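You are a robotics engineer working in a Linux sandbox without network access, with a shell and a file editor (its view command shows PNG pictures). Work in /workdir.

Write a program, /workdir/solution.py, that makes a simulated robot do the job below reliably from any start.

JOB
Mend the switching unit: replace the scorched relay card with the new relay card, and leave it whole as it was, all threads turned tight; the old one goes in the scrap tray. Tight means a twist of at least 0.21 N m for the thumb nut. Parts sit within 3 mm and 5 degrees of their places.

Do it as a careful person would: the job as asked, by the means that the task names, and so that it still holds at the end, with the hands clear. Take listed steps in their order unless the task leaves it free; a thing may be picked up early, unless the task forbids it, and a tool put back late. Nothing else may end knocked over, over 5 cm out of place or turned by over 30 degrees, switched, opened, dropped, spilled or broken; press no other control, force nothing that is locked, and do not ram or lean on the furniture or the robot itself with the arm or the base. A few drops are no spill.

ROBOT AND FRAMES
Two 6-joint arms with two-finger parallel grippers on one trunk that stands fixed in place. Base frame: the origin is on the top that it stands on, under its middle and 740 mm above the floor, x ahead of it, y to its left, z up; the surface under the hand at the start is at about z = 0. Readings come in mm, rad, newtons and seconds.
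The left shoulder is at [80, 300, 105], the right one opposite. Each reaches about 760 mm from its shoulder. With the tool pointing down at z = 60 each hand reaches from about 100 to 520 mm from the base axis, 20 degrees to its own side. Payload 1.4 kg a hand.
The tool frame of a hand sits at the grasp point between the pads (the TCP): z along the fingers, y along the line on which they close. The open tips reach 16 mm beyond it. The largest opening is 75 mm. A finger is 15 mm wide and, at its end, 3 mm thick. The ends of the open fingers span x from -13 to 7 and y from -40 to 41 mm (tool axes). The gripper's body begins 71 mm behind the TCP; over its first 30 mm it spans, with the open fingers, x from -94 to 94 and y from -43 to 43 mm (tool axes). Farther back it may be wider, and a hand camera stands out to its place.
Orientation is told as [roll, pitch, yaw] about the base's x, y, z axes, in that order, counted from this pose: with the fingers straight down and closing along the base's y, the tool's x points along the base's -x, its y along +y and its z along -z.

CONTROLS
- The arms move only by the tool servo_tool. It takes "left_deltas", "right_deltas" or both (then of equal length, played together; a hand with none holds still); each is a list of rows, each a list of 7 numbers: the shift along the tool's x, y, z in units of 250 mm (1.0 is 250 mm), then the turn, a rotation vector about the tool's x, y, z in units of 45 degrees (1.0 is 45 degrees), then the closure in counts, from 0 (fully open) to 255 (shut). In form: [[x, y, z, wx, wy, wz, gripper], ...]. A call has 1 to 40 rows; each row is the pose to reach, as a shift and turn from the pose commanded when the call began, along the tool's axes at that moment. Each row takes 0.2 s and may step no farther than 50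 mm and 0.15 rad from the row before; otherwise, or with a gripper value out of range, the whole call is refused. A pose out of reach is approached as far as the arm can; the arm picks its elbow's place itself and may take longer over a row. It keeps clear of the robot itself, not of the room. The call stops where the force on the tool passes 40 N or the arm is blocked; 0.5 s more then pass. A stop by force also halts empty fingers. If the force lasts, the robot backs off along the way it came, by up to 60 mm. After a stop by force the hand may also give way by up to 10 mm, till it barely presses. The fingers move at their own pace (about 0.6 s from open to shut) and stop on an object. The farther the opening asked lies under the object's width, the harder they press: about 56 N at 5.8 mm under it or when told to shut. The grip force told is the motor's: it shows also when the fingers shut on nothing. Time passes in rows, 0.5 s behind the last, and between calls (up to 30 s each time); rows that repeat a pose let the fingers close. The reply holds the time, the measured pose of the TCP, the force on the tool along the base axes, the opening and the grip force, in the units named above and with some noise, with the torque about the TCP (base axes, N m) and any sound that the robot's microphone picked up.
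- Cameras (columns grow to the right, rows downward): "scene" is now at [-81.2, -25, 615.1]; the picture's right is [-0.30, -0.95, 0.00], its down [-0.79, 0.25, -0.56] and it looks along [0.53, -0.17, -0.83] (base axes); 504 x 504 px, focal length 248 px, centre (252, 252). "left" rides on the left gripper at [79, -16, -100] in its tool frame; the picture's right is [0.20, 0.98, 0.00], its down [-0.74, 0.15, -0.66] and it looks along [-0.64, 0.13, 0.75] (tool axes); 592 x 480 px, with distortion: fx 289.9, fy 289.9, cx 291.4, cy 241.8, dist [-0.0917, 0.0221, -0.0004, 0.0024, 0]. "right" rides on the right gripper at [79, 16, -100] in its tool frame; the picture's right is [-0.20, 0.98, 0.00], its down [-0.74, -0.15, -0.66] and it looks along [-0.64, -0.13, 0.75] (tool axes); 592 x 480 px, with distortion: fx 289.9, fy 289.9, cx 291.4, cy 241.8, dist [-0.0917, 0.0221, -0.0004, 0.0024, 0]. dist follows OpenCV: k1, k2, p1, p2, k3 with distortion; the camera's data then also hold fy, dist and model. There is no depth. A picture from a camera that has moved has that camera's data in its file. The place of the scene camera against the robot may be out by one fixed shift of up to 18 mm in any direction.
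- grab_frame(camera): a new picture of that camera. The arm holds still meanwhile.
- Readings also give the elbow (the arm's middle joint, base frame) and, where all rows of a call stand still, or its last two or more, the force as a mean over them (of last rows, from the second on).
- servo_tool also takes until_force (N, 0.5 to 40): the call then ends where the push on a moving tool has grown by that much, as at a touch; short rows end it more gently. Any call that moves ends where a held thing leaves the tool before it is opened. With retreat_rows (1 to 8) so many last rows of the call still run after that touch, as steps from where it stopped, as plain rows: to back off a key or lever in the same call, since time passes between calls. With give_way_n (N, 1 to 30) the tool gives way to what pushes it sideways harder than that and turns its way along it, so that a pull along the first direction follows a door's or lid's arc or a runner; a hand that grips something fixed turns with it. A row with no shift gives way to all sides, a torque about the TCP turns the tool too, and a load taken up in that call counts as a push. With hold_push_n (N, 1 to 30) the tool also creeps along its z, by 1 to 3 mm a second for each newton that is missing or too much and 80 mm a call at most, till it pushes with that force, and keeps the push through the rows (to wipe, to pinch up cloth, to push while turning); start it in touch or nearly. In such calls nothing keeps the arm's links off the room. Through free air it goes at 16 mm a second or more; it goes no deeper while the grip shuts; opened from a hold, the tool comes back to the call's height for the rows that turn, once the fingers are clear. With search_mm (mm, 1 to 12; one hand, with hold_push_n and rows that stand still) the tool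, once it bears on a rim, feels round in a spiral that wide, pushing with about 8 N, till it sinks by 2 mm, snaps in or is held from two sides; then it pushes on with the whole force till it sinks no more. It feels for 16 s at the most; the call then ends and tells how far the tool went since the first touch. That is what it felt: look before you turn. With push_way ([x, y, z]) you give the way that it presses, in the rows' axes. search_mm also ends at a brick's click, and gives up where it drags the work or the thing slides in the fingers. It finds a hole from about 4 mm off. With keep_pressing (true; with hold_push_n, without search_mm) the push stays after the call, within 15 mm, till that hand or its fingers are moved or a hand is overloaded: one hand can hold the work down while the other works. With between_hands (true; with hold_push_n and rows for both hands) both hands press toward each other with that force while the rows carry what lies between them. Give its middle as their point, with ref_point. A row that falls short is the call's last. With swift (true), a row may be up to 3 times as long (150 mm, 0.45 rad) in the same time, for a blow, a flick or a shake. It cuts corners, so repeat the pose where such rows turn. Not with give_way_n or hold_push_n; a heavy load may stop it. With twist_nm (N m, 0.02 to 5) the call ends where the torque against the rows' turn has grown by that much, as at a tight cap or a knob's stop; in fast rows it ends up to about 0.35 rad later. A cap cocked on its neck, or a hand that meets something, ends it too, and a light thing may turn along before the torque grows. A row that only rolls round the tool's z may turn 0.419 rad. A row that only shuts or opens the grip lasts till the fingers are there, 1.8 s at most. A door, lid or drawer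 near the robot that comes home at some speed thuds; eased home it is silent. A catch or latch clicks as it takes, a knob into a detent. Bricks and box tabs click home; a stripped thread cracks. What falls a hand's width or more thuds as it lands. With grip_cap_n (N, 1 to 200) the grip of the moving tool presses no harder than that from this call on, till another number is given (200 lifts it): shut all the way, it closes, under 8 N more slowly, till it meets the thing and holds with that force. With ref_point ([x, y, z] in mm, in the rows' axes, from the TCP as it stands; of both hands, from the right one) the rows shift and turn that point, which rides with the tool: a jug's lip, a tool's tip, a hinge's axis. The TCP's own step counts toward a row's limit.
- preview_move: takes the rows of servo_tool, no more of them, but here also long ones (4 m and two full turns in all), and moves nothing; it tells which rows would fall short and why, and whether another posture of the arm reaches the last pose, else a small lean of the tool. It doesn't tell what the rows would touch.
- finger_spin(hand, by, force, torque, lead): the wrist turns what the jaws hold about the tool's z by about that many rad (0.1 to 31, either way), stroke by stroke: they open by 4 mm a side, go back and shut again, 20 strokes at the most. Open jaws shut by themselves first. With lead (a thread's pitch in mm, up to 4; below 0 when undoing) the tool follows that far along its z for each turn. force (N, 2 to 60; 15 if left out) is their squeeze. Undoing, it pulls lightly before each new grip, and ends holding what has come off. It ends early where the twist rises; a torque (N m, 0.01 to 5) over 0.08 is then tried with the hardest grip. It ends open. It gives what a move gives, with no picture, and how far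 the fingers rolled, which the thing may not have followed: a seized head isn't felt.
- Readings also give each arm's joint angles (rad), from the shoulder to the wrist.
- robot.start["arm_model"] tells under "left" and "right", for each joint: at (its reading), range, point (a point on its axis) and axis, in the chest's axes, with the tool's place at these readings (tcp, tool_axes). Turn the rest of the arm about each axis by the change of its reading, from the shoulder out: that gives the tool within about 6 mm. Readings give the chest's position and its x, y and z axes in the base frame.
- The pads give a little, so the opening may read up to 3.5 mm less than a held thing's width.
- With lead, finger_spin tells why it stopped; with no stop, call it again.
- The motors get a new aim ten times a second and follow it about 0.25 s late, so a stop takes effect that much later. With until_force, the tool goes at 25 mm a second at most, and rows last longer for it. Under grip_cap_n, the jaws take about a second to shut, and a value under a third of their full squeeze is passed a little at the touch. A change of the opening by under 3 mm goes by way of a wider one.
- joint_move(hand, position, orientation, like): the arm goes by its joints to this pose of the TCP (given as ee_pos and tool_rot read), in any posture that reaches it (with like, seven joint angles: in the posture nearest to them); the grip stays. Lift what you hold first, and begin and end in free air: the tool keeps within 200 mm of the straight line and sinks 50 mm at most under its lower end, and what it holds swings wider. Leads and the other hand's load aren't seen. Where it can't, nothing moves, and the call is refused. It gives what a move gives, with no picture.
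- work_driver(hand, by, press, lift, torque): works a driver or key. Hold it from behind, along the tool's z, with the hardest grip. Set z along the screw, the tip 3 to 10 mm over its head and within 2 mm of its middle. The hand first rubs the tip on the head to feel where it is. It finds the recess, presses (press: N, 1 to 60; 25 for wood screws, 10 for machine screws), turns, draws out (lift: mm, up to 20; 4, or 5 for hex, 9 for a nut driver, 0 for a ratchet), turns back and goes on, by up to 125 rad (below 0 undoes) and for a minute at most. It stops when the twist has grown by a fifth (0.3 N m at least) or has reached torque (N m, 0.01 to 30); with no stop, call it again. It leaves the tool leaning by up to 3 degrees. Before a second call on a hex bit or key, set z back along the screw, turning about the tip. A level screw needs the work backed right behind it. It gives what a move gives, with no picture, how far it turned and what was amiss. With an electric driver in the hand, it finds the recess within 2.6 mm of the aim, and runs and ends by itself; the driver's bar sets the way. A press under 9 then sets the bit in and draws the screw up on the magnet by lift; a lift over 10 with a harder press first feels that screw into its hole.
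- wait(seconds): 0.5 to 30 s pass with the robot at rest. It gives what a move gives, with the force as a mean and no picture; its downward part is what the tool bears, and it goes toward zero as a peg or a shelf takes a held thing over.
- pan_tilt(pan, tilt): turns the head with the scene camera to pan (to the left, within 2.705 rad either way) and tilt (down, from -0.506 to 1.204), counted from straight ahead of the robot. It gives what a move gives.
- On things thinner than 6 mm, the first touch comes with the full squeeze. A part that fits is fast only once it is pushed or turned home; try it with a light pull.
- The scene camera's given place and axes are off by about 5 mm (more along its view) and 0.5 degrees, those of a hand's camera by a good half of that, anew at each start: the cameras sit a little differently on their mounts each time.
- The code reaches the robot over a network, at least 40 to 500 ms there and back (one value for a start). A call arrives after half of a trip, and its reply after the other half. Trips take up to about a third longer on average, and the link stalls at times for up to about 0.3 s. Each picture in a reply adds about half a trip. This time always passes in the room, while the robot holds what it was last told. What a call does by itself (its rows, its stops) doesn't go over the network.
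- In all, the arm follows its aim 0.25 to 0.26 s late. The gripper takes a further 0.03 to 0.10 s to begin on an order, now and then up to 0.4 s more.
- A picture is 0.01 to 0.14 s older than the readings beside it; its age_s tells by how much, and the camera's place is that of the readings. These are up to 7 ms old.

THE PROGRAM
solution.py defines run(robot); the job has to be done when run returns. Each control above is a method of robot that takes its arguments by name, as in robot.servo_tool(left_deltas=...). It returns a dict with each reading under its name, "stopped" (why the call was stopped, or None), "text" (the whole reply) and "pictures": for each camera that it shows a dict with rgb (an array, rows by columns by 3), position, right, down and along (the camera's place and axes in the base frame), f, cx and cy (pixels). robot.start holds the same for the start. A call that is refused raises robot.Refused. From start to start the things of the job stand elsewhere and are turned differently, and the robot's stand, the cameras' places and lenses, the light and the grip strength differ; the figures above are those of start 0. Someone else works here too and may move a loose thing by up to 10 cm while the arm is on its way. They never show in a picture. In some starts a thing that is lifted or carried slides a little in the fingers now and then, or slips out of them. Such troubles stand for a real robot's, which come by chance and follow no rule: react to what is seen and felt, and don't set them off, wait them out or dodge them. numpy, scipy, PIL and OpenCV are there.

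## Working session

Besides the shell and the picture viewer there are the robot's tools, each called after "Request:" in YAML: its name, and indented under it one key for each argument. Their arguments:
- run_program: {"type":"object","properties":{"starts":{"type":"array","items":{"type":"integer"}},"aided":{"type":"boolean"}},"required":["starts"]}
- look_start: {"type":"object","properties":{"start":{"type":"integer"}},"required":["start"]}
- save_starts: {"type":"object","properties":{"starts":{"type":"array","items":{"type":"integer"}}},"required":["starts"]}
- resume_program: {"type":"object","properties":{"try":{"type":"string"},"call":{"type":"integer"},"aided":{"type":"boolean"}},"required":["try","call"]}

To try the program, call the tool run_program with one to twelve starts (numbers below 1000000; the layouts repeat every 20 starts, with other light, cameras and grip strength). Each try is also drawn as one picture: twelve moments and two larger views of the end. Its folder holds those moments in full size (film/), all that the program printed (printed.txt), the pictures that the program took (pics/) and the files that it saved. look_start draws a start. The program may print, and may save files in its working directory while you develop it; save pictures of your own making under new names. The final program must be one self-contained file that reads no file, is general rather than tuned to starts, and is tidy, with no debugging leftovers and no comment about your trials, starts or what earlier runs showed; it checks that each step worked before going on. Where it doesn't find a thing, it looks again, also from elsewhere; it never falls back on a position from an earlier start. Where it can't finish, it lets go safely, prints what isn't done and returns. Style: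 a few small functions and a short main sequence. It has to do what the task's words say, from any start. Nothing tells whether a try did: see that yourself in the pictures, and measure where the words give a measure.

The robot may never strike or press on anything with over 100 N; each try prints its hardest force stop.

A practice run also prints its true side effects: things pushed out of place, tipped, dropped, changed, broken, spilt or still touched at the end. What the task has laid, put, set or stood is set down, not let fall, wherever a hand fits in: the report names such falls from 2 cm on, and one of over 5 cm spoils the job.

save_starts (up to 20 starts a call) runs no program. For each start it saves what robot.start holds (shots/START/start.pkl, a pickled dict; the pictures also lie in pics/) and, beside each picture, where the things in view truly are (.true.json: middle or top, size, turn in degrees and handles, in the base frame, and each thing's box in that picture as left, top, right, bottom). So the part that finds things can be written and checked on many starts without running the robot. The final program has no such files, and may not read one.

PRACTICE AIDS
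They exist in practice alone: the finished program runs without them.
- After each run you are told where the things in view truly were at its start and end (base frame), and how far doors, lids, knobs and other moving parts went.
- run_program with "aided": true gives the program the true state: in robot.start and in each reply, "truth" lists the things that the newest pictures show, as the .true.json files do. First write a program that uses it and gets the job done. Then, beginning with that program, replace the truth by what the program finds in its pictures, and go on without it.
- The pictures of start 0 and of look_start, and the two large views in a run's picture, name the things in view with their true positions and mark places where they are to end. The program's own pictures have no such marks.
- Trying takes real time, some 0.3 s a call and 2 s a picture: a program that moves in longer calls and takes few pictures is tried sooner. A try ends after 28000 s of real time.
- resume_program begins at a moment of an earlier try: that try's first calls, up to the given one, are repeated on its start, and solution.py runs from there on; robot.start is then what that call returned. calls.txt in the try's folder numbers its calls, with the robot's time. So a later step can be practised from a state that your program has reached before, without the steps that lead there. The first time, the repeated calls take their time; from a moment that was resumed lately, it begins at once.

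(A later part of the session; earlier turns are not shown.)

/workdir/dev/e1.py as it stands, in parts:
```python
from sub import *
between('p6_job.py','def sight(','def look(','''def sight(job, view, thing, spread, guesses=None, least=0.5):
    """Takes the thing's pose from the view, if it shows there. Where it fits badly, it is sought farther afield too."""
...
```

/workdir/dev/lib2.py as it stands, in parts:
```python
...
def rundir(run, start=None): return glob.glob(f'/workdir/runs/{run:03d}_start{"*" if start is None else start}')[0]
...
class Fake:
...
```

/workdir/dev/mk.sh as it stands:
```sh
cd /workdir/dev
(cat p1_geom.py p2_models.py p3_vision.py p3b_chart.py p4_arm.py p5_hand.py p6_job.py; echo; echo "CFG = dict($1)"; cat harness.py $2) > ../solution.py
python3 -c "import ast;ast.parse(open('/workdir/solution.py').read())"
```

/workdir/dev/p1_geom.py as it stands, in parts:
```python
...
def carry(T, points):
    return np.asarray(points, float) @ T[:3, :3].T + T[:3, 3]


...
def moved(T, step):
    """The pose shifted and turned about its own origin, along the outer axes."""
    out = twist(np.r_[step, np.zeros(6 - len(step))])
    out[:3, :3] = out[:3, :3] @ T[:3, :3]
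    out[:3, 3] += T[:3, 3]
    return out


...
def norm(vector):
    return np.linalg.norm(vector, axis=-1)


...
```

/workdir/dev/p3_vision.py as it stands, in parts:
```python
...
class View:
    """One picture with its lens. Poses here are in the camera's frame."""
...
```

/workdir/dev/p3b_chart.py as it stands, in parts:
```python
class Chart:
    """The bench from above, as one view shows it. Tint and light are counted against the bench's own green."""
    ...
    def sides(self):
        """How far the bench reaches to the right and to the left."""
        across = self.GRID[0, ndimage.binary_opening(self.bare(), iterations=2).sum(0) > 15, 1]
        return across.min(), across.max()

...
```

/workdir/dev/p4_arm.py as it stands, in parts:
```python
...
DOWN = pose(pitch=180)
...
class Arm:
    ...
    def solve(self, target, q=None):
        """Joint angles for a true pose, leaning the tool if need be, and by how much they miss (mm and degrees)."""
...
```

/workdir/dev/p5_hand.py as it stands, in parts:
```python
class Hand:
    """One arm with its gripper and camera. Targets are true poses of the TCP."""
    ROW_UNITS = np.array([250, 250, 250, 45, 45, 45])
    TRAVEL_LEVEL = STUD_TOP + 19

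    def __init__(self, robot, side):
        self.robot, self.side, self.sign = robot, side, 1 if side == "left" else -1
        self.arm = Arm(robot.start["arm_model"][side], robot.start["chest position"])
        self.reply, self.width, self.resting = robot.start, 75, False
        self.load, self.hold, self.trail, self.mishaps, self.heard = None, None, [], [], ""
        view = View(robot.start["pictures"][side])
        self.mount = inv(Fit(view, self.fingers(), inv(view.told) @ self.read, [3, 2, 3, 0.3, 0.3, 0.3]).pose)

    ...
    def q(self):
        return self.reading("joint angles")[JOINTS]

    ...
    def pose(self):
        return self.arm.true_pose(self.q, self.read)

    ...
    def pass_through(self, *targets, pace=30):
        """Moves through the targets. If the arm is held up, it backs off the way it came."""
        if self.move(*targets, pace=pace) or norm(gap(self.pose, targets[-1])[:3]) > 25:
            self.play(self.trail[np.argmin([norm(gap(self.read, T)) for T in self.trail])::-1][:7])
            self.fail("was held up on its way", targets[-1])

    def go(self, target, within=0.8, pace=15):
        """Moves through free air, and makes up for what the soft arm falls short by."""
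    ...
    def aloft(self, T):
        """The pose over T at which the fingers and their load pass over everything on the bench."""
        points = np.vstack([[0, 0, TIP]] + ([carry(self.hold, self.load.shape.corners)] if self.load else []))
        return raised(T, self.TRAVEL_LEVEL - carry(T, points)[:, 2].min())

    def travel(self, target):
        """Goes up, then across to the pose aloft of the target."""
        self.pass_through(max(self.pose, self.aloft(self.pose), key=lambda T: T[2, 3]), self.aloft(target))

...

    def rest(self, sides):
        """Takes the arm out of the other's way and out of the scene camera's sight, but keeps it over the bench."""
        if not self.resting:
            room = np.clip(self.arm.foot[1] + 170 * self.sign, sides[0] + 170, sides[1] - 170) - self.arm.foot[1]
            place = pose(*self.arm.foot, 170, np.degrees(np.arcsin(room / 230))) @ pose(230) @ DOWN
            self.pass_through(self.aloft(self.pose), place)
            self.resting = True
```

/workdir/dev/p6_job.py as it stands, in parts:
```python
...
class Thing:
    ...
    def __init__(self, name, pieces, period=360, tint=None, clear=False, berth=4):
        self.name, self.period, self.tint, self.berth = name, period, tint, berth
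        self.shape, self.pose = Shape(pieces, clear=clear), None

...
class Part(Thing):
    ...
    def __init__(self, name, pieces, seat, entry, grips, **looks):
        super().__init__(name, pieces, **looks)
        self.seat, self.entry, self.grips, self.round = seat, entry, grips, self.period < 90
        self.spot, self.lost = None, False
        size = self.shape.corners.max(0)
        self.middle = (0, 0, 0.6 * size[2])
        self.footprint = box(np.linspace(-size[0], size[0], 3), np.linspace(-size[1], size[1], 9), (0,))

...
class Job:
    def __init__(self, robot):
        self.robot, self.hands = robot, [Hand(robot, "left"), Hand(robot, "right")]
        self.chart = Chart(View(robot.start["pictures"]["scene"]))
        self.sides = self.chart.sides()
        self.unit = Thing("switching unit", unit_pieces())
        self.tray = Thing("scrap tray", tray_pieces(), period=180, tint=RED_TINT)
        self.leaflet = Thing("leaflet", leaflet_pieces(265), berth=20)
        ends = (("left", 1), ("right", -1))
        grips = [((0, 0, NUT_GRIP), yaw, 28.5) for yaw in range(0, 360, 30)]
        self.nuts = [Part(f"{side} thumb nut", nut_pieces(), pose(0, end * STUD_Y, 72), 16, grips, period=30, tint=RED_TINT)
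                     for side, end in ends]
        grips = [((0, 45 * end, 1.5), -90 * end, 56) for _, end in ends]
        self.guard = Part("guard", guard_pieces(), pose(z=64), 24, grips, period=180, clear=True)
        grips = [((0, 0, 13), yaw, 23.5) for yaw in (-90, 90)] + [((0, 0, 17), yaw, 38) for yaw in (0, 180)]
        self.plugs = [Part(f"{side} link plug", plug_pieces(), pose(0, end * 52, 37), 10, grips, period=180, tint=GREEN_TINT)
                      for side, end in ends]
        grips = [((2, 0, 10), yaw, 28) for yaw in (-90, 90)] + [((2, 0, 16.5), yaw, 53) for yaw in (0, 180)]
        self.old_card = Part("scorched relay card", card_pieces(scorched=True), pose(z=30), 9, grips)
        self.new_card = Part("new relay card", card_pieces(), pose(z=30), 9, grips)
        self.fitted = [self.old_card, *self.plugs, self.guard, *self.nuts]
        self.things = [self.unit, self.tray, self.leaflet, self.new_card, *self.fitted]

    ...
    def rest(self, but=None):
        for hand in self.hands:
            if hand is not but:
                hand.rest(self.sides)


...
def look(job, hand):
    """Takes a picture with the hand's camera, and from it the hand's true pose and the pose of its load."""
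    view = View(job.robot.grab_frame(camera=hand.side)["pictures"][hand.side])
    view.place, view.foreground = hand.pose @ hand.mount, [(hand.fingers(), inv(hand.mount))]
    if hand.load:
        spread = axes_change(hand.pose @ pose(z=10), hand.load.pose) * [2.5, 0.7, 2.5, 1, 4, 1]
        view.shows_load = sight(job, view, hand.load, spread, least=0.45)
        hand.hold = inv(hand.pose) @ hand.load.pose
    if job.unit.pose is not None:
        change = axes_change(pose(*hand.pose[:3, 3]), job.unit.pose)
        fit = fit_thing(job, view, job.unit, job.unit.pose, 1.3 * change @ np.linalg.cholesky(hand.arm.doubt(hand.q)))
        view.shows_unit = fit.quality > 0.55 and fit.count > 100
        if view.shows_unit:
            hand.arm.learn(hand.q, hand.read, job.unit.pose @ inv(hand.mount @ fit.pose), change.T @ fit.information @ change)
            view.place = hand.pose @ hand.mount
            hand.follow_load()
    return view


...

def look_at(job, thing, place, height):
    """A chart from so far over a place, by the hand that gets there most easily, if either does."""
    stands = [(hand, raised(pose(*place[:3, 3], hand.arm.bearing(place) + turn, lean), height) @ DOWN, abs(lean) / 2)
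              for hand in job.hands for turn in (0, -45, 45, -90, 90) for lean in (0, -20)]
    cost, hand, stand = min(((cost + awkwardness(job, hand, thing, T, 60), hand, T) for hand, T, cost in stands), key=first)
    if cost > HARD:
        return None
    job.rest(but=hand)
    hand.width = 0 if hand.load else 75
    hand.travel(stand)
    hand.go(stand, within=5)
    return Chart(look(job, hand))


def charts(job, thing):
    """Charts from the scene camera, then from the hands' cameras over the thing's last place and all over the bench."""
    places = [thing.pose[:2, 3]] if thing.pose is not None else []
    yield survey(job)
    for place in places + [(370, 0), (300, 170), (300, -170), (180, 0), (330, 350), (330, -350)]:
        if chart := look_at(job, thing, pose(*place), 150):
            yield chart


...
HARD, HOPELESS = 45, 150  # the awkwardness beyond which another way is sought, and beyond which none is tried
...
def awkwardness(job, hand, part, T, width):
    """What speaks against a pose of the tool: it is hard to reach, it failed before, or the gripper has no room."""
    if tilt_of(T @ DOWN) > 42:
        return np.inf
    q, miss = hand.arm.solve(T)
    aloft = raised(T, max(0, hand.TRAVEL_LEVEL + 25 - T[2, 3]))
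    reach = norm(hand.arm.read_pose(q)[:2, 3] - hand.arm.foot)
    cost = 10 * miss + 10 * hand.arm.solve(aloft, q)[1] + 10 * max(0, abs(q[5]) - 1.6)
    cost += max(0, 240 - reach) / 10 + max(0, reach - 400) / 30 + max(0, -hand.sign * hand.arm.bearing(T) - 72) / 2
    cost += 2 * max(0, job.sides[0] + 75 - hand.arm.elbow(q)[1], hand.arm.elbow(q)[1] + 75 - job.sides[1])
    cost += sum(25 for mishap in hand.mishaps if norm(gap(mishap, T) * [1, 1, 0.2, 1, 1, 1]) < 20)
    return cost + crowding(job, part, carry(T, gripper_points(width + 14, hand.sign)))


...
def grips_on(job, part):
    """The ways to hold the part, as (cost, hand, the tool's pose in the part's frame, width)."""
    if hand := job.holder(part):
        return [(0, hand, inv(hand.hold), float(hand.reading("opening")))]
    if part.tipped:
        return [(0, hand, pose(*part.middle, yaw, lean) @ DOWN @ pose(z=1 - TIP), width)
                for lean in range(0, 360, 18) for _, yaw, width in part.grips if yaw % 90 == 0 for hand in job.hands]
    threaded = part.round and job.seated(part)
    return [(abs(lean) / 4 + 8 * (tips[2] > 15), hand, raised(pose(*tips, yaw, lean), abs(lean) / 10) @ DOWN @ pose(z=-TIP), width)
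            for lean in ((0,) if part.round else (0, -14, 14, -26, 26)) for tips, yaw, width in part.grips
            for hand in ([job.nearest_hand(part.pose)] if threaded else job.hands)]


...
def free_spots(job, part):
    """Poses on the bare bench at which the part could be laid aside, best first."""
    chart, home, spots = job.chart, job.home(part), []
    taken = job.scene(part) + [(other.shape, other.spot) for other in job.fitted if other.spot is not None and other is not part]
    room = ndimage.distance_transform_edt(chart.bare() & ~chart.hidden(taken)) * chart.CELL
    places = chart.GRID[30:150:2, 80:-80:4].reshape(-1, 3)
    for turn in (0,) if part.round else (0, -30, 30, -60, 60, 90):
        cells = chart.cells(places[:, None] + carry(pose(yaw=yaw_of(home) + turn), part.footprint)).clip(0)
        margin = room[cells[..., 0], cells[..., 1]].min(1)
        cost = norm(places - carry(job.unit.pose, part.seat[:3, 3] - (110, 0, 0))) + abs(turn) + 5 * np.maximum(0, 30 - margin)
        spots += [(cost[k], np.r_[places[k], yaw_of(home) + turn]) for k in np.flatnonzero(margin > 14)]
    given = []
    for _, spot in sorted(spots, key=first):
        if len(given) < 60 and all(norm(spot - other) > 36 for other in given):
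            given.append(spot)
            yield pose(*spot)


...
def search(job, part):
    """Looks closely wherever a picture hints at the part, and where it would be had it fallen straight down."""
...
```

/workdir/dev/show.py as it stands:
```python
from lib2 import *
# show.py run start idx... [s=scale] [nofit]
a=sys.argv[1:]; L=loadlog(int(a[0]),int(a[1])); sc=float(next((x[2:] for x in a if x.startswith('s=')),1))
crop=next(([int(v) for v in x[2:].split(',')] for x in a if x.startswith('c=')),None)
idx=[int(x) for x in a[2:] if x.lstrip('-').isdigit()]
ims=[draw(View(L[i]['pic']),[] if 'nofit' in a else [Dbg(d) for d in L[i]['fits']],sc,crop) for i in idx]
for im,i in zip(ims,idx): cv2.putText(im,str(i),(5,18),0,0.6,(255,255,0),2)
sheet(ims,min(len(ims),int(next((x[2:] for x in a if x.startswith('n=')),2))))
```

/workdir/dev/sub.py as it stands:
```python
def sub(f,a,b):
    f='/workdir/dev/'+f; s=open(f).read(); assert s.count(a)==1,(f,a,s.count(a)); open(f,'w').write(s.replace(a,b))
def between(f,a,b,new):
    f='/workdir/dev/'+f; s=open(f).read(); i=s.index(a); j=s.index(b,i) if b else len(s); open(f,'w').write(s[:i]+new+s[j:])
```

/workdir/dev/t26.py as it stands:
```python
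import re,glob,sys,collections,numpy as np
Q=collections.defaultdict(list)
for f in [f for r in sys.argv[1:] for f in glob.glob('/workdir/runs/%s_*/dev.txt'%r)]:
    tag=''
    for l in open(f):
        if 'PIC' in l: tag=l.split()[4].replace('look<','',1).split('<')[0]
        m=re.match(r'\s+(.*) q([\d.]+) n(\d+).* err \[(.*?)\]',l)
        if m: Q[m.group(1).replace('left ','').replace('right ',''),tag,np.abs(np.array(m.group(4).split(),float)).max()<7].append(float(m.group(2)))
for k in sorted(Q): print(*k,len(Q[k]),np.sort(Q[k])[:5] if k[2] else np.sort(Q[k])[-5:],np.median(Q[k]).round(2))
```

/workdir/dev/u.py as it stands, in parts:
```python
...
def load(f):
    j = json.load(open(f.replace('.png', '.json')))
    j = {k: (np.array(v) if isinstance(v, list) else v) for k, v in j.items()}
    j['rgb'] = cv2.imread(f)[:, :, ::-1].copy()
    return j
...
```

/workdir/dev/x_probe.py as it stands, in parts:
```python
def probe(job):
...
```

```bash
cd /workdir/dev && cat lib2.py | head -40; python3 -c "
import pickle
o=pickle.load(open('../runs/022_start1/probe.pkl','rb'))
for k in (5,15,20): print(o[k][:3], o[k][5][:900])
"
```

```text
import os, pickle, glob, json, sys, time
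os.environ['OMP_NUM_THREADS']=os.environ['OPENBLAS_NUM_THREADS']='1'
_d = os.path.dirname(os.path.abspath(__file__))
for _f in sorted(glob.glob(_d+'/p[0-9]*.py'), key=lambda f: f.replace('_', ' ')):
    exec(compile(open(_f).read(), _f, 'exec'))
np.set_printoptions(precision=2, suppress=True, linewidth=200, legacy='1.25')
_s=open(_d+'/lib.py').read()
exec(_s[_s.index('def readpose'):_s.index('def bundle')]); exec(_s[_s.index('def loadlog'):])
def things(s):
    T={}
    for c in ('scene','left','right'):
        for t in json.load(open(f'/workdir/shots/{s}/pics/000_{c}.true.json'))['things']:
            if 'centre' in t: T[t['name']]=t
    return T

def rundir(run, start=None): return glob.glob(f'/workdir/runs/{run:03d}_start{"*" if start is None else start}')[0]
def loadlog(run, start=None):
    L = pickle.load(open(rundir(run, start) + '/log.pkl', 'rb'))
    for e in L: e['pic']['rgb'] = cv2.imdecode(e['pic']['rgb'], 1)
    return L
class Dbg:
    def __init__(s, d): s.debug = d
import copy
_h=open(_d+'/harness.py').read(); exec(_h[_h.index('def restore'):_h.index('_fit_thing =')])
def short(T): return np.r_[T[:3, 3], Rotation.from_matrix(T[:3, :3]).as_euler('xyz', degrees=True)]
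class Fake:
    Refused = KeyError
    def __init__(s, d): s.start = pickle.load(open(d + '/start.pkl', 'rb'))
    def grab_frame(s, camera): return {'pictures': {camera: s.pic}}
def replay(run, start):
    d = rundir(run, start); fake = Fake(d); job = Job(fake); L = loadlog(run, start)
    def at(i):
        e = L[i]; restore(job, copy.deepcopy(e['state'])); fake.pic = e['pic']
        return job.hands[e['side'] == 'right']
    return job, L, at
(-85, 0, 0) left hand would fall short: row 1, 2, 3, 4, 5, 6, 7, 8, 9, 10, 11, 12, 13, 14, 15, 16 (row 1: the arm would meet the robot's body; short by 10.0 mm and 0.035 rad; no clear posture reaches the last pose from here)
(-85, 26, 0) left hand would fall short: row 1, 2, 3, 4, 5, 6, 7, 8, 9, 10, 11, 12, 13, 14, 15, 16 (row 1: the arm would meet the robot's body; short by 25.0 mm and 0.105 rad; no clear posture reaches the last pose from here)
(-85, 38, 0) left hand would fall short: row 1, 2, 3, 4, 5, 6, 7, 8, 9, 10, 11, 12, 13, 14, 15, 16 (row 1: the arm would meet the robot's body; short by 29.0 mm and 0.14 rad; no clear posture reaches the last pose from here)
```

```bash
cd /workdir/dev && cat > t28.py <<'EOF'
from lib2 import *
import re
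job=Job(Fake(rundir(22,1))); h=job.hands[0]
print(h.arm.low,h.arm.high,h.arm.foot)
for bearing,lean,turn,radii,Ts,text in pickle.load(open('../runs/022_start1/probe.pkl','rb')):
    m=re.search(r'row ([\d, ]+) \(row \d+: (.*?);',text); bad=[int(x) for x in m.group(1).split(',')] if m else []
    print('%4d %3d %4d'%(bearing,lean,turn),''.join('x' if i+1 in bad else '.' for i in range(len(radii))),''.join('x' if h.arm.solve(T)[1]>2 else '.' for T in Ts),' '.join('%3d'%min(999,awkwardness(job,h,None,T,30)) for T in Ts[::2]),m and m.group(2)[-25:] or text[:40])
EOF
python3 t28.py
```

```text
[-2.54 -1.5   0.07 -1.5   0.07 -2.02] [2.98 2.02 3.01 1.5  3.07 2.02] [ 60.2 300. ]
 -85 -14    0 xxxxxxxxxxxxxxxx ................ 114 138 155 162 164 182 182 191 uld meet the robot's body
 -85 -14   45 .........xxxxxxx ................  77  53  44  63  90 123 148 184 uld meet the robot's body
 -85 -14   90 .......xxxxxxxxx ................  69  42  25  13  39  91 187 321 uld meet the robot's body
 -85 -14  -45 ........xxxxxxxx ................  98  78  50  26  32  72 111 146 uld meet the robot's body
 -85 -14  -90 xxxxxxxxxxxxxxxx ................ 144 120  85  48  39  91 187 321 uld meet the robot's body
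 -85   0    0 xxxxxxxxxxxxxxxx ................ 118 116 146 163 170 171 188 179 uld meet the robot's body
 -85   0   45 ..........xxxxxx ................  78  52  38  60  93 120 153 185 uld meet the robot's body
 -85   0   90 .......xxxxxxxxx ................  67  30  11  13  38  80 151 305 uld meet the robot's body
 -85   0  -45 xxx......xxxxxxx ................ 129 117  87  64  55  61  93 129 uld meet the robot's body
 -85   0  -90 xxxxxxxxxxxxxxxx ................ 151 123  86  49  38  80 150 304 uld meet the robot's body
 -85  14    0 xxxxxxxxxxxxxxxx ................ 142 137 132 147 164 183 212 293 uld meet the robot's body
 -85  14   45 ..........xxxxxx ................  68  52  26  45  84 134 203 295 uld meet the robot's body
 -85  14   90 .......xxxxxxxxx ................  70  32  11  13  38  80 192 359 uld meet the robot's body
 -85  14  -45 xxxxxxxxxxxxxxxx ................ 137 144 113  91  76  96 143 238 uld meet the robot's body
 -85  14  -90 xxxxxxxxxxxxxxxx ................ 159 125  87  50  38  80 192 359 uld meet the robot's body
 -85  26    0 xxxxxxxxxxxxxxxx ................ 262 254 247 249 247 267 297 372 uld meet the robot's body
 -85  26   45 ..........xxxxxx ................ 135 122 101  99 152 216 296 417 uld meet the robot's body
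 -85  26   90 .......xxxxxxxxx ................  56  22  11  13  34 123 255 424 uld meet the robot's body
 -85  26  -45 xxxxxxxxxxxxxxxx ................ 229 234 200 184 167 197 247 357 uld meet the robot's body
 -85  26  -90 xxxxxxxxxxxxxxxx ................ 157 125  87  49  34 123 255 424 uld meet the robot's body
 -85  38    0 xxxxxxxxxxxxxxxx ................ 382 372 368 368 351 337 366 465 uld meet the robot's body
 -85  38   45 ..........xxxxxx ................ 217 211 198 196 221 286 369 496 uld meet the robot's body
 -85  38   90 .......xxxxxxxxx ................  24   9  11  26  81 186 338 501 uld meet the robot's body
 -85  38  -45 xxxxxxxxxxxxxxxx ................ 330 339 305 291 275 281 335 452 uld meet the robot's body
 -85  38  -90 xxxxxxxxxxxxxxxx ................ 148 122  86  62  81 186 337 501 uld meet the robot's body
 -45 -14    0 ....xxxxxxxxxxxx ................   1  22  64 105 144 176 175 184 uld meet the robot's body
 -45 -14   45 ............xxxx ................   1   3  24  56  83 117 141 177 uld meet the robot's body
 -45 -14   90 ..........xxxxxx ................   1   3   5   7  33  85 181 315 uld meet the robot's body
 -45 -14  -45 ..........xxxxxx ................   1   3   5   7  26  66 105 139 uld meet the robot's body
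 -45 -14  -90 ..........xxxxxx ................   1   3   5   7  33  85 180 314 uld meet the robot's body
 -45   0    0 .......xxxxxxxxx ................   1   3  32  73 114 152 181 172 uld meet the robot's body
 -45   0   45 .............xxx ................   1   3  16  53  86 113 147 179 uld meet the robot's body
 -45   0   90 ...........xxxxx ................   1   3   5   7  31  73 144 298 uld meet the robot's body
 -45   0  -45 ..........xxxxxx ................   1   3   5   7  26  54  87 123 uld meet the robot's body
 -45   0  -90 .........xxxxxxx ................   1   3   5   7  31  73 144 298 uld meet the robot's body
 -45  14    0 ..........xxxxxx ................  26  19  15  38  84 138 204 286 uld meet the robot's body
 -45  14   45 ................ ................   1   3   5  38  78 128 197 288 every row is in reach
 -45  14   90 ...........xxxxx ................   1   3   5   7  32  74 185 352 uld meet the robot's body
 -45  14  -45 ...........xxxxx ................   1   3   5   7  20  68 137 231 uld meet the robot's body
 -45  14  -90 .........xxxxxxx ................   1   3   5   7  32  74 185 352 uld meet the robot's body
 -45  26    0 .............xxx ................ 145 138 134 134 156 210 278 366 uld meet the robot's body
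 -45  26   45 ................ ................  83  80  80  92 145 209 290 410 every row is in reach
 -45  26   90 ...........xxxxx ................   1   3   5   7  28 117 249 418 uld meet the robot's body
 -45  26  -45 ...........xxxxx ................  83  80  80  86  99 156 234 351 uld meet the robot's body
 -45  26  -90 ........xxxxxxxx ................   1   3   5   7  28 117 248 417 uld meet the robot's body
 -45  38    0 ..............xx ................ 267 257 252 252 258 277 344 458 uld meet the robot's body
 -45  38   45 ................ ................ 184 181 183 189 214 280 362 490 every row is in reach
 -45  38   90 ............xxxx ................   1   3   5  20  74 180 331 494 uld meet the robot's body
 -45  38  -45 ...........xxxxx ................ 184 181 183 189 204 236 319 446 uld meet the robot's body
 -45  38  -90 ........xxxxxxxx ................   1   3   5  20  74 180 331 494 uld meet the robot's body
   0 -14    0 ....xxxxxxxxxxxx ................   1  22  64 105 144 176 175 184 uld meet the robot's body
   0 -14   45 ............xxxx ................   1   3  24  56  83 117 141 177 uld meet the robot's body
   0 -14   90 ..........xxxxxx ................   1   3   5   7  33  85 181 315 uld meet the robot's body
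   0 -14  -45 ...........xxxxx ................   1   3   5   7  26  66 105 139 uld meet the robot's body
   0 -14  -90 ..........xxxxxx ................   1   3   5   7  33  85 180 314 uld meet the robot's body
   0   0    0 .......xxxxxxxxx ................   1   3  32  73 114 152 181 172 uld meet the robot's body
   0   0   45 ..............xx ................   1   3  16  53  86 113 147 179 uld meet the robot's body
   0   0   90 ...........xxxxx ................   1   3   5   7  31  73 144 298 uld meet the robot's body
   0   0  -45 ............xxxx ................   1   3   5   7  26  54  87 123 uld meet the robot's body
   0   0  -90 ...........xxxxx ................   1   3   5   7  31  73 144 298 uld meet the robot's body
   0  14    0 ..........xxxxxx ................  26  19  15  38  84 138 204 286 uld meet the robot's body
   0  14   45 ................ ................   1   3   5  38  78 128 197 288 every row is in reach
   0  14   90 ...........xxxxx ................   1   3   5   7  32  74 185 352 uld meet the robot's body
   0  14  -45 ...........xxxxx ................   1   3   5   7  20  68 137 231 uld meet the robot's body
   0  14  -90 ...........xxxxx ................   1   3   5   7  32  74 185 352 uld meet the robot's body
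   0  26    0 .............xxx ................ 145 138 134 134 156 210 278 366 uld meet the robot's body
   0  26   45 ................ ................  83  80  80  92 145 209 290 410 every row is in reach
   0  26   90 ...........xxxxx ................   1   3   5   7  28 117 249 418 uld meet the robot's body
   0  26  -45 ............xxxx ................  83  80  80  86  99 156 234 351 uld meet the robot's body
   0  26  -90 ............xxxx ................   1   3   5   7  28 117 248 417 uld meet the robot's body
   0  38    0 ...............x ................ 267 257 252 252 258 277 344 458 uld meet the robot's body
   0  38   45 ................ ................ 184 181 183 189 214 280 362 490 every row is in reach
   0  38   90 ............xxxx ................   1   3   5  20  74 180 331 494 uld meet the robot's body
   0  38  -45 ..............xx ................ 184 181 183 189 204 236 319 446 uld meet the robot's body
   0  38  -90 ............xxxx ................   1   3   5  20  74 180 331 494 uld meet the robot's body
```

```bash
cd /workdir/dev && cat > t29.py <<'EOF'
import re,glob,sys,collections,numpy as np
R=[]
for f in [f for r in sys.argv[1:] for f in sorted(glob.glob('/workdir/runs/%s_*/dev.txt'%r))]:
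    for l in open(f):
        if l.startswith('===='): step=l.split()[2]
        if 'PIC' in l: tag=l.split()[4].replace('look<','',1).split('<')[0]; pic=l.split()[2]
        m=re.match(r'\s+unit q([\d.]+) n(\d+) innov \[(.*?)\]',l)
        if m and int(m.group(2))>100: R.append((float(m.group(1)),int(m.group(2)),np.abs(np.array(m.group(3).split(),float)).max(),f.split('/')[3],pic,step,tag))
R.sort()
print(len(R))
for r in R[:28]: print(*r)
print()
for r in sorted([r for r in R if int(r[5])>3],key=lambda r:-r[2])[:8]: print(*r)
EOF
python3 t29.py 021; python3 t26.py 021 | grep "guard\|False"
```

```text
1232
0.53 216 0.3 021_start128 44 9 set_down
0.54 263 1.1 021_start125 84 13 line_up
0.54 279 1.3 021_start125 20 6 close_look
0.55 267 0.7 021_start125 85 13 line_up
0.57 283 0.4 021_start121 48 10 take_hold
0.58 206 3.0 021_start131 10 4 rise_of
0.58 353 0.4 021_start121 47 10 reach_round
0.59 167 0.4 021_start125 10 4 rise_of
0.59 198 1.5 021_start124 10 4 rise_of
0.59 290 0.8 021_start125 86 13 line_up
0.6 179 0.3 021_start127 93 14 rise_of
0.61 216 0.6 021_start131 91 14 rise_of
0.61 299 0.9 021_start125 87 13 line_up
0.61 332 0.9 021_start125 88 13 line_up
0.62 358 0.4 021_start126 90 13 line_up
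0.63 167 0.7 021_start122 49 10 reach_round
0.63 178 0.9 021_start104 91 14 rise_of
0.63 196 0.4 021_start120 89 14 rise_of
0.63 326 1.1 021_start131 75 13 line_up
0.63 359 0.5 021_start123 75 13 line_up
0.63 365 0.4 021_start128 78 13 line_up
0.64 161 4.4 021_start121 4 1 get_bearings
0.64 306 0.6 021_start125 22 6 take_hold
0.64 315 0.3 021_start131 78 13 press_home
0.64 351 0.2 021_start127 77 13 line_up
0.64 354 0.6 021_start128 79 13 line_up
0.64 362 0.3 021_start123 74 13 line_up
0.65 181 1.5 021_start111 7 2 get_bearings

0.96 217 3.5 021_start122 17 5 hover
0.58 206 3.0 021_start131 10 4 rise_of
0.74 367 2.7 021_start125 21 6 reach_round
0.89 187 2.6 021_start121 12 4 hover
0.97 125 2.5 021_start122 12 4 hover
0.97 290 2.5 021_start127 42 9 check_tray
0.99 253 2.5 021_start131 23 6 hover
0.94 257 2.4 021_start125 23 6 hover
guard close_look True 25 [0.73 0.79 0.84 0.86 0.87] 0.93
guard hover True 15 [0.62 0.63 0.65 0.65 0.84] 0.88
guard line_up True 33 [0.88 0.89 0.89 0.92 0.92] 0.96
guard look_at True 1 [0.99] 0.99
guard press_home True 24 [0.71 0.76 0.86 0.88 0.89] 0.91
guard put_in True 24 [0.84 0.85 0.86 0.87 0.87] 0.91
guard reach_round True 25 [0.78 0.79 0.86 0.86 0.87] 0.91
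guard set_down True 12 [0.76 0.79 0.84 0.86 0.91] 0.98
guard take_hold True 27 [0.69 0.69 0.69 0.73 0.74] 0.94
leaflet survey False 13 [0.79 0.79 0.81 0.81 0.92] 0.72
link plug close_look False 4 [0.   0.   0.   0.01] 0.0
scorched relay card check_tray False 2 [0.68 0.68] 0.68
scrap tray check_tray False 8 [0.   0.   0.04 0.12 0.14] 0.0
scrap tray survey False 2 [0.82 0.83] 0.82
thumb nut close_look False 2 [0.04 0.91] 0.48
thumb nut reach_round False 2 [0. 0.] 0.0
```

```bash
cd /workdir/dev && python3 show.py 021 125 84 20 s=1.5 n=2 2>&1 | tail -3; grep -n "check_tray" -A7 ../runs/021_start*/dev.txt | grep "scrap tray q0.[01]\|overlap" | sed 's/  */ /g' | cut -c1-170 | head -40
```

```text
../runs/021_start104/dev.txt-341- overlap 0.98
../runs/021_start104/dev.txt-360- overlap 0.99
../runs/021_start111/dev.txt-338- scrap tray q0.00 n142 [ 75.4 -304.2 -0.1 0. -0. 18.3] d [-0.6 2.9 -0.1 -0. -0. -0.4] err [ 4.4 -12.2 -0.1] true yaw 19.0 tilt 0
../runs/021_start111/dev.txt-340- overlap 0.98
../runs/021_start111/dev.txt-358- overlap 0.99
../runs/021_start120/dev.txt-338- scrap tray q0.00 n101 [ 39.4 -296.7 -0.8 0. 0. -27.4] d [-4.9 3.6 -0.8 0. -0. 0.1] err [ -7.6 -14.7 -0.8] true yaw -27.0 tilt 0
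../runs/021_start120/dev.txt-340- overlap 0.99
../runs/021_start120/dev.txt-358- overlap 0.99
../runs/021_start121/dev.txt-355- overlap 0.98
../runs/021_start121/dev.txt-373- overlap 0.99
../runs/021_start122/dev.txt-330- scrap tray q0.00 n100 [-110.7 -273.5 0.1 -0. 0. 18.3] d [ 2.3 1.2 0.1 -0. -0. -0.3] err [ 4.3 -14.5 0.1] true yaw 18.0 tilt 0
../runs/021_start122/dev.txt-332- overlap 0.99
../runs/021_start122/dev.txt-350- overlap 0.98
../runs/021_start123/dev.txt-336- scrap tray q0.00 n55 [ -88.5 -254.7 -0. -0. 0. -6.2] d [ 3.3 -1.1 -0. -0. 0. 0.4] err [ 2.5 -2.7 -0. ] true yaw -5.0 tilt 0
../runs/021_start123/dev.txt-337- scrap tray q0.00 n60 [ -89.6 -264.4 -0. -0. 0. -6.2] d [ 3.4 -0.8 -0. 0. 0. 0.4] err [ 1.4 -12.4 -0. ] true yaw -5.0 tilt 0
../runs/021_start123/dev.txt-338- scrap tray q0.00 n50 [ -87.4 -244.6 -0. -0. 0. -6.2] d [ 3.2 -0.9 -0. -0. 0. 0.5] err [ 3.6 7.4 -0. ] true yaw -5.0 tilt 0
../runs/021_start123/dev.txt-339- scrap tray q0.14 n18 [ -86.8 -263.4 4.6 0. -0. -8.8] d [ 5. -9.7 4.6 0. -0. -2.2] err [ 4.2 -11.4 4.6] true yaw -5.0 tilt 0
../runs/021_start123/dev.txt-364- overlap 0.97
../runs/021_start124/dev.txt-389- overlap 0.98
../runs/021_start124/dev.txt-407- overlap 0.98
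../runs/021_start125/dev.txt-348- overlap 0.99
../runs/021_start125/dev.txt-366- overlap 0.99
../runs/021_start126/dev.txt-339- scrap tray q0.04 n103 [ 18. -325.8 0.2 0. 0. -6.2] d [-0.7 12.2 0.2 0. 0. 1.1] err [-1. -3.8 0.2] true yaw -6.0 tilt 0
../runs/021_start126/dev.txt-341- overlap 0.97
../runs/021_start126/dev.txt-359- overlap 0.98
../runs/021_start127/dev.txt-332- scrap tray q0.10 n90 [ -5.6 -330.4 1.2 -0. 0. -6.8] d [ 2.4 7.2 1.2 -0. 0. 1.5] err [ 0.4 -5.4 1.2] true yaw -7.0 tilt 0
../runs/021_start127/dev.txt-334- overlap 0.98
../runs/021_start127/dev.txt-352- overlap 0.98
../runs/021_start128/dev.txt-336- scrap tray q0.12 n94 [ -71.2 -323.7 0. 0. 0. 4.5] d [1.7 5.6 0. 0. 0. 1.7] err [ 1.8 -5.7 0. ] true yaw 4.0 tilt 0
../runs/021_start128/dev.txt-337- scrap tray q0.00 n94 [ -71.8 -316.4 -0.1 -0. -0. 4.6] d [ 2.2 -7.2 -0.1 -0. -0. 1.8] err [ 1.2 1.6 -0.1] true yaw 4.0 tilt 0
../runs/021_start128/dev.txt-338- overlap 0.99
../runs/021_start128/dev.txt-356- overlap 0.98
../runs/021_start131/dev.txt-347- scrap tray q0.04 n146 [ 74.5 -304.7 0.3 -0. 0. 18.2] d [-2.3 2.9 0.3 -0. -0. -0.6] err [ 3.5 -12.7 0.3] true yaw 19.0 tilt 0
../runs/021_start131/dev.txt-349- overlap 0.98
../runs/021_start131/dev.txt-367- overlap 0.99
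```

View /workdir/pics/a.png

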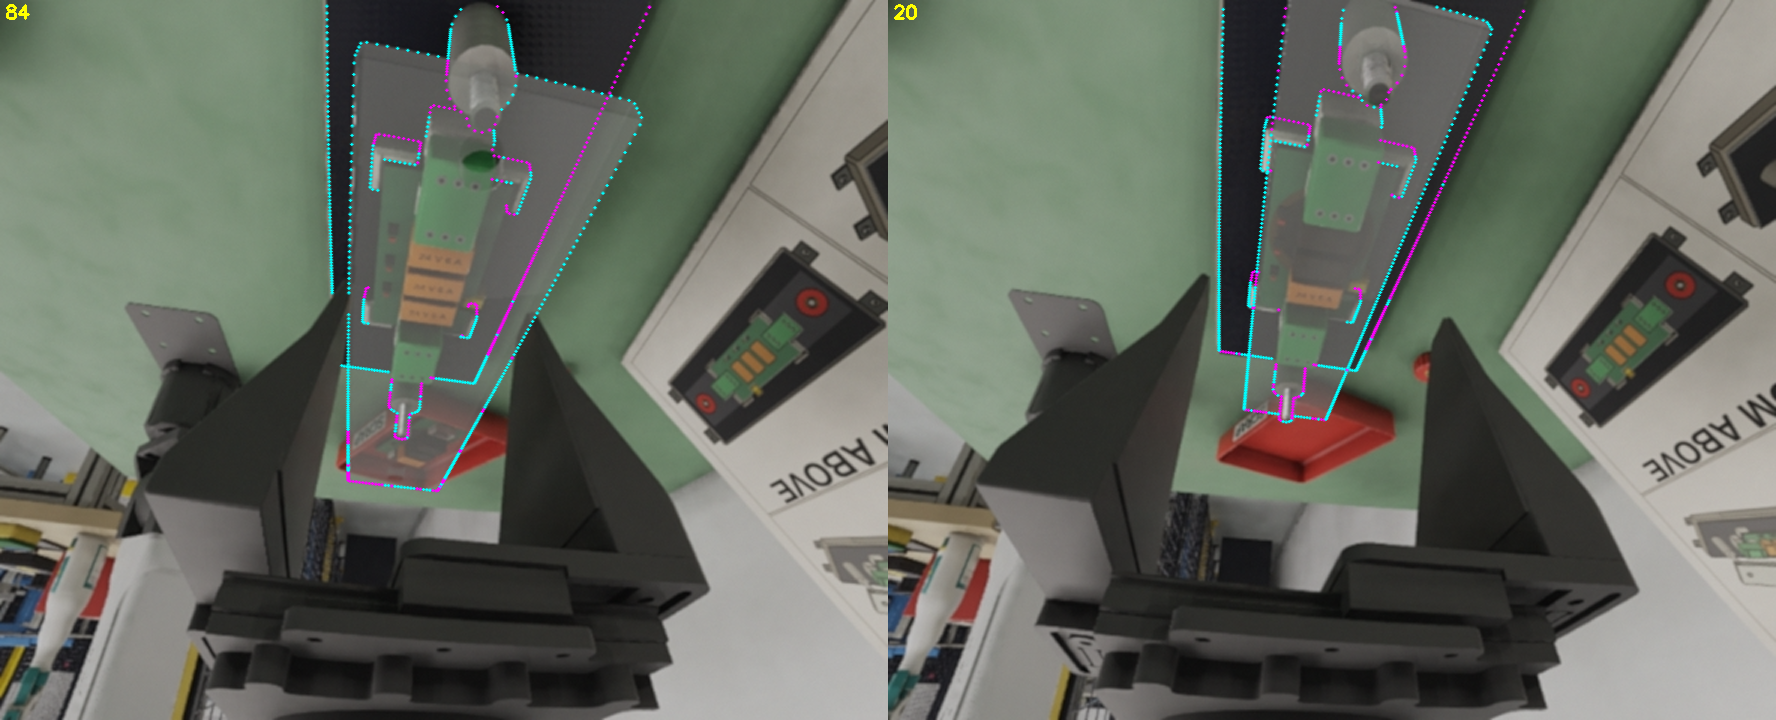

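```bash
cd /workdir/dev && cat > e2.py <<'EOF'
from sub import *
sub('p6_job.py','fit.quality > 0.55 and fit.count > 100','fit.quality > 0.45 and fit.count > 100')
between('p6_job.py','def look_at(','def charts(','''def look_at(job, thing, place, height):
    """A chart from so far over a place, by the hand that gets there most easily, if either does."""
    stands = [(abs(lean) / 2 + abs(shift) / 5, hand,
               moved(pose(*place[:3, 3], hand.arm.bearing(place) + turn, lean), (shift, 0, height)) @ DOWN)
              for hand in job.hands for turn in (0, -45, 45, -90, 90) for lean in (0, -20) for shift in (0, 50, -50)]
    cost, hand, stand = min(((cost + awkwardness(job, hand, thing, T, 60), hand, T) for cost, hand, T in stands), key=first)
    if cost > 2 * HARD:
        return None
    job.rest(but=hand)
    hand.width = 0 if hand.load else 75
    hand.travel(stand)
    hand.go(stand, within=5)
    return Chart(look(job, hand))


''')
sub('p6_job.py','for lean in ((0,) if part.round else (0, -14, 14, -26, 26))','for lean in ((0,) if threaded else (0, -14, 14, -26, 26))')
sub('p6_job.py','''        cost = norm(places - carry(job.unit.pose, part.seat[:3, 3] - (110, 0, 0))) + abs(turn) + 5 * np.maximum(0, 30 - margin)
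''','''        cost = norm(places - carry(job.unit.pose, part.seat[:3, 3] - (110, 0, 0))) + abs(turn) + 5 * np.maximum(0, 30 - margin)
        cost += 3 * np.maximum(0, 225 - places[:, 0]) * bool(part.tint)
''')
between('p5_hand.py','    def rest(self, sides):',None,'''    def rest(self):
        if not self.resting:
            self.pass_through(self.aloft(self.pose), self.retreat)
            self.resting = True


''')
sub('p5_hand.py','''    def __init__(self, robot, side):''','''    def __init__(self, robot, side, bench_ends):''')
sub('p5_hand.py','''    """One arm with its gripper and camera. Targets are true poses of the TCP."""''','''    """One arm with its gripper and camera. Targets are true poses of the TCP.
    At its retreat the hand is out of the other's way and of the scene camera's sight, but still over the bench."""''')
sub('p5_hand.py','''        view = View(robot.start["pictures"][side])''','''        room = np.clip(self.arm.foot[1] + 170 * self.sign, bench_ends[0] + 170, bench_ends[1] - 170) - self.arm.foot[1]
        self.retreat = pose(*self.arm.foot, 170, np.degrees(np.arcsin(room / 230))) @ pose(230) @ DOWN
        view = View(robot.start["pictures"][side])''')
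sub('p6_job.py','''        self.robot, self.hands = robot, [Hand(robot, "left"), Hand(robot, "right")]
        self.chart = Chart(View(robot.start["pictures"]["scene"]))
        self.sides = self.chart.sides()
''','''        self.robot, self.chart = robot, Chart(View(robot.start["pictures"]["scene"]))
        self.sides = self.chart.sides()
        self.hands = [Hand(robot, side, self.sides) for side in ("left", "right")]
''')
sub('p6_job.py','hand.rest(self.sides)','hand.rest()')
sub('p6_job.py','''    cost += sum(25 for mishap''','''    cost += sum(max(0, 210 - norm(T[:2, 3] - other.retreat[:2, 3])) for other in job.hands if other is not hand)
    cost += sum(25 for mishap''')
EOF
python3 e2.py; cat t22.py; ls ../runs | grep "^017\|^019" | tr '\n' ' '
```

```text
# offline planning from the first scene picture of earlier runs
from lib2 import *
def charts(job,thing): yield survey(job)
for a in sys.argv[1:]:
    run,s=map(int,a.split(':')); t0=time.time(); d=rundir(run,s); fake=Fake(d); fake.pan_tilt=lambda **k:0; job=Job(fake); fake.pic=loadlog(run,s)[0]['pic']
    for h in job.hands: h.resting=True
    try: find_things(job)
    except Trouble as t: print(s,t); continue
    out=''
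    for p in (*job.nuts,job.guard,*job.plugs):
        choose_spot(job,p); c,h,g,w,e=best_plan(job,p,p.pose,p.alike(p.spot)); out+=' | %d,%d,%d c%d %s%d'%(*p.spot[:2,3],round(yaw_of(e)),c,h.side[0],round(180-tilt_of(g))); p.pose=e
    for p,G in ((job.old_card,job.tray.alike(raised(job.tray.pose,4))),(job.new_card,[job.home(job.new_card)]),(job.new_card,[job.home(job.new_card)@pose(yaw=180)])):
        c,h,g,w,e=best_plan(job,p,p.pose,G); out+=' | c%d %s%d w%d'%(c,h.side[0],round(180-tilt_of(g)),w)
        if p is job.old_card: p.pose=e
    out+=' ||'; job.new_card.pose=job.home(job.new_card)
    for p in (*job.plugs,job.guard,*job.nuts):
        out+=' %d'%best_plan(job,p,p.pose,p.alike(job.home(p)) if p.round else [job.home(p)]).cost; p.pose=job.home(p)
    print(s,out,'%.0fs'%(time.time()-t0),flush=True)
017_start12 017_start20 017_start23 017_start25 017_start26 017_start28 017_start29 017_start31 017_start33 017_start34 017_start4 017_start7 019_start100 019_start101 019_start102 019_start103 019_start104 019_start105 019_start106 019_start107 019_start108 019_start109 019_start110 019_start111 
```

```bash
cd /workdir/dev && python3 - <<'EOF'
from sub import *
sub('p6_job.py','225 - places[:, 0]) * bool(part.tint)','225 - places[:, 0]) * (part is not job.guard)  # clear of the nooks by the posts')
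EOF
(python3 t22.py 19:100 19:101 19:102 19:103 19:104 19:105 19:106 19:107 19:108 19:109 > /tmp/a.txt &  python3 t22.py 19:110 19:111 20:112 20:113 20:114 20:115 20:116 20:117 20:118 20:119 > /tmp/b.txt; wait); cat /tmp/a.txt /tmp/b.txt
```

```text
100  | 228,72,0 c2 l0 | 378,-192,0 c3 r0 | 150,-96,0 c7 l14 | 366,-48,0 c5 r14 | 228,-276,0 c9 r0 | c2 r0 w28 | c8 l14 w28 | c17 l14 w53 || 5 9 7 2 3 24s
101  | 228,120,0 c2 l0 | 228,-60,0 c2 r0 | 156,48,0 c3 l0 | 234,48,0 c2 l0 | 228,-12,0 c3 r0 | c13 r14 w28 | c6 l14 w28 | c23 l0 w28 || 2 3 3 2 2 18s
102  | 234,144,1 c2 l0 | 240,-60,1 c2 r0 | 162,36,1 c2 l0 | 234,84,1 c2 l0 | 240,12,1 c5 r14 | c12 r14 w28 | c6 l14 w28 | c206 l14 w28 || 2 5 2 2 2 17s
103  | 258,120,0 c2 l0 | 258,-48,0 c2 r0 | 186,48,0 c2 l0 | 264,48,0 c2 l0 | 258,0,-90 c8 r14 | c11 r26 w28 | c15 l14 w53 | c7 l14 w28 || 2 8 2 2 2 17s
104  | 246,72,0 c2 l0 | 270,-288,0 c7 r0 | 144,-96,0 c7 l14 | 324,84,0 c5 l14 | 336,-324,180 c6 r0 | c15 r0 w53 | c6 l14 w28 | c14 l14 w28 || 5 6 7 2 7 22s
105  | 234,60,0 c2 r0 | 354,-204,0 c6 r0 | 438,-372,0 c4 r0 | 312,72,0 c5 l14 | 348,-144,0 c3 r0 | c4 r0 w28 | c25 l14 w53 | c48 l14 w53 || 5 3 4 2 6 22s
106  | 252,168,0 c2 l0 | 252,-36,0 c4 r0 | 180,72,0 c4 l0 | 258,108,0 c2 l0 | 258,36,0 c6 l14 | c11 r26 w28 | c5 l0 w28 | c6 l0 w28 || 2 6 4 2 4 19s
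107  | 228,216,0 c7 l0 | 228,24,0 c2 l0 | 150,84,0 c7 l0 | 228,156,0 c3 l0 | 228,84,0 c2 l0 | c12 r26 w28 | c10 l0 w28 | c4 l0 w28 || 3 2 7 7 2 22s
108  | 228,204,0 c6 l0 | 228,12,0 c2 l0 | 156,108,0 c8 r14 | 234,144,0 c2 l0 | 228,72,0 c2 l0 | c13 r26 w28 | c15 l0 w53 | c17 l0 w53 || 2 2 8 6 2 23s
109  | 228,192,0 c6 l0 | 216,-156,0 c4 r0 | 186,12,0 c2 r0 | 300,180,0 c2 l0 | 306,-168,0 c2 r0 | c9 r14 w28 | c9 l0 w28 | c9 l0 w28 || 2 2 2 6 4 20s
110  | 228,144,0 c3 l0 | 228,-48,0 c2 r0 | 156,48,0 c3 l0 | 228,84,0 c2 l0 | 228,12,0 c5 r14 | c10 r14 w28 | c11 l0 w53 | c4 l0 w28 || 2 5 3 3 2 19s
111  | 318,204,60 c5 l0 | 342,-192,0 c6 r0 | 126,-96,0 c42 l14 | 342,-120,0 c5 r14 | 336,-252,0 c3 r0 | c5 r0 w28 | c11 l14 w28 | c9 l14 w28 || 5 3 33 5 6 32s
112  | 246,60,0 c2 l0 | 240,-144,0 c2 r0 | 168,-48,0 c2 r0 | 246,-12,0 c5 l14 | 240,-84,0 c2 r0 | c12 r14 w28 | c8 l14 w28 | c100 l14 w53 || 5 2 2 2 2 18s
113  | 234,108,0 c2 l0 | 240,-84,0 c2 r0 | 162,12,0 c2 l0 | 240,36,0 c2 l0 | 234,-24,0 c5 r14 | c6 r14 w28 | c8 l14 w28 | c134 l0 w53 || 2 5 2 2 2 17s
114  | 246,228,0 c6 l0 | 240,-120,0 c2 r0 | 168,60,0 c3 l0 | 330,-132,0 c7 r14 | 288,-108,0 c5 r14 | c19 r14 w28 | c3 l0 w28 | c12 l0 w53 || 7 5 3 6 2 24s
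115  | 240,168,0 c3 l0 | 240,-36,0 c2 r0 | 168,72,0 c4 l0 | 246,108,0 c2 l0 | 246,36,0 c5 l14 | c16 r26 w28 | c11 l0 w53 | c4 l0 w28 || 2 5 4 3 2 18s
116  | 240,108,0 c2 l0 | 240,-96,0 c2 r0 | 168,12,0 c2 l0 | 246,36,0 c2 l0 | 240,-36,0 c5 r14 | c7 r14 w28 | c5 l14 w28 | c12 l14 w28 || 2 5 2 2 2 18s
117  | 234,60,0 c2 l0 | 234,-144,0 c2 r0 | 162,-48,0 c2 r0 | 234,-12,0 c5 l14 | 240,-84,0 c2 r0 | c6 r14 w28 | c7 l14 w28 | c11 l14 w28 || 5 2 2 2 2 21s
118  | 222,144,-1 c3 l0 | 192,-132,-1 c4 r0 | 144,24,-1 c2 l0 | 210,24,-1 c2 l0 | 204,-84,-1 c2 r0 | c2 r0 w28 | c7 l14 w28 | c16 l14 w53 || 2 2 2 3 4 21s
119  | 222,120,0 c2 l0 | 228,-240,0 c8 r0 | 174,-60,0 c3 r0 | 288,108,0 c5 l14 | 294,-240,0 c2 r0 | c2 r0 w28 | c16 l14 w53 | c8 l14 w28 || 5 2 3 2 8 20s
```

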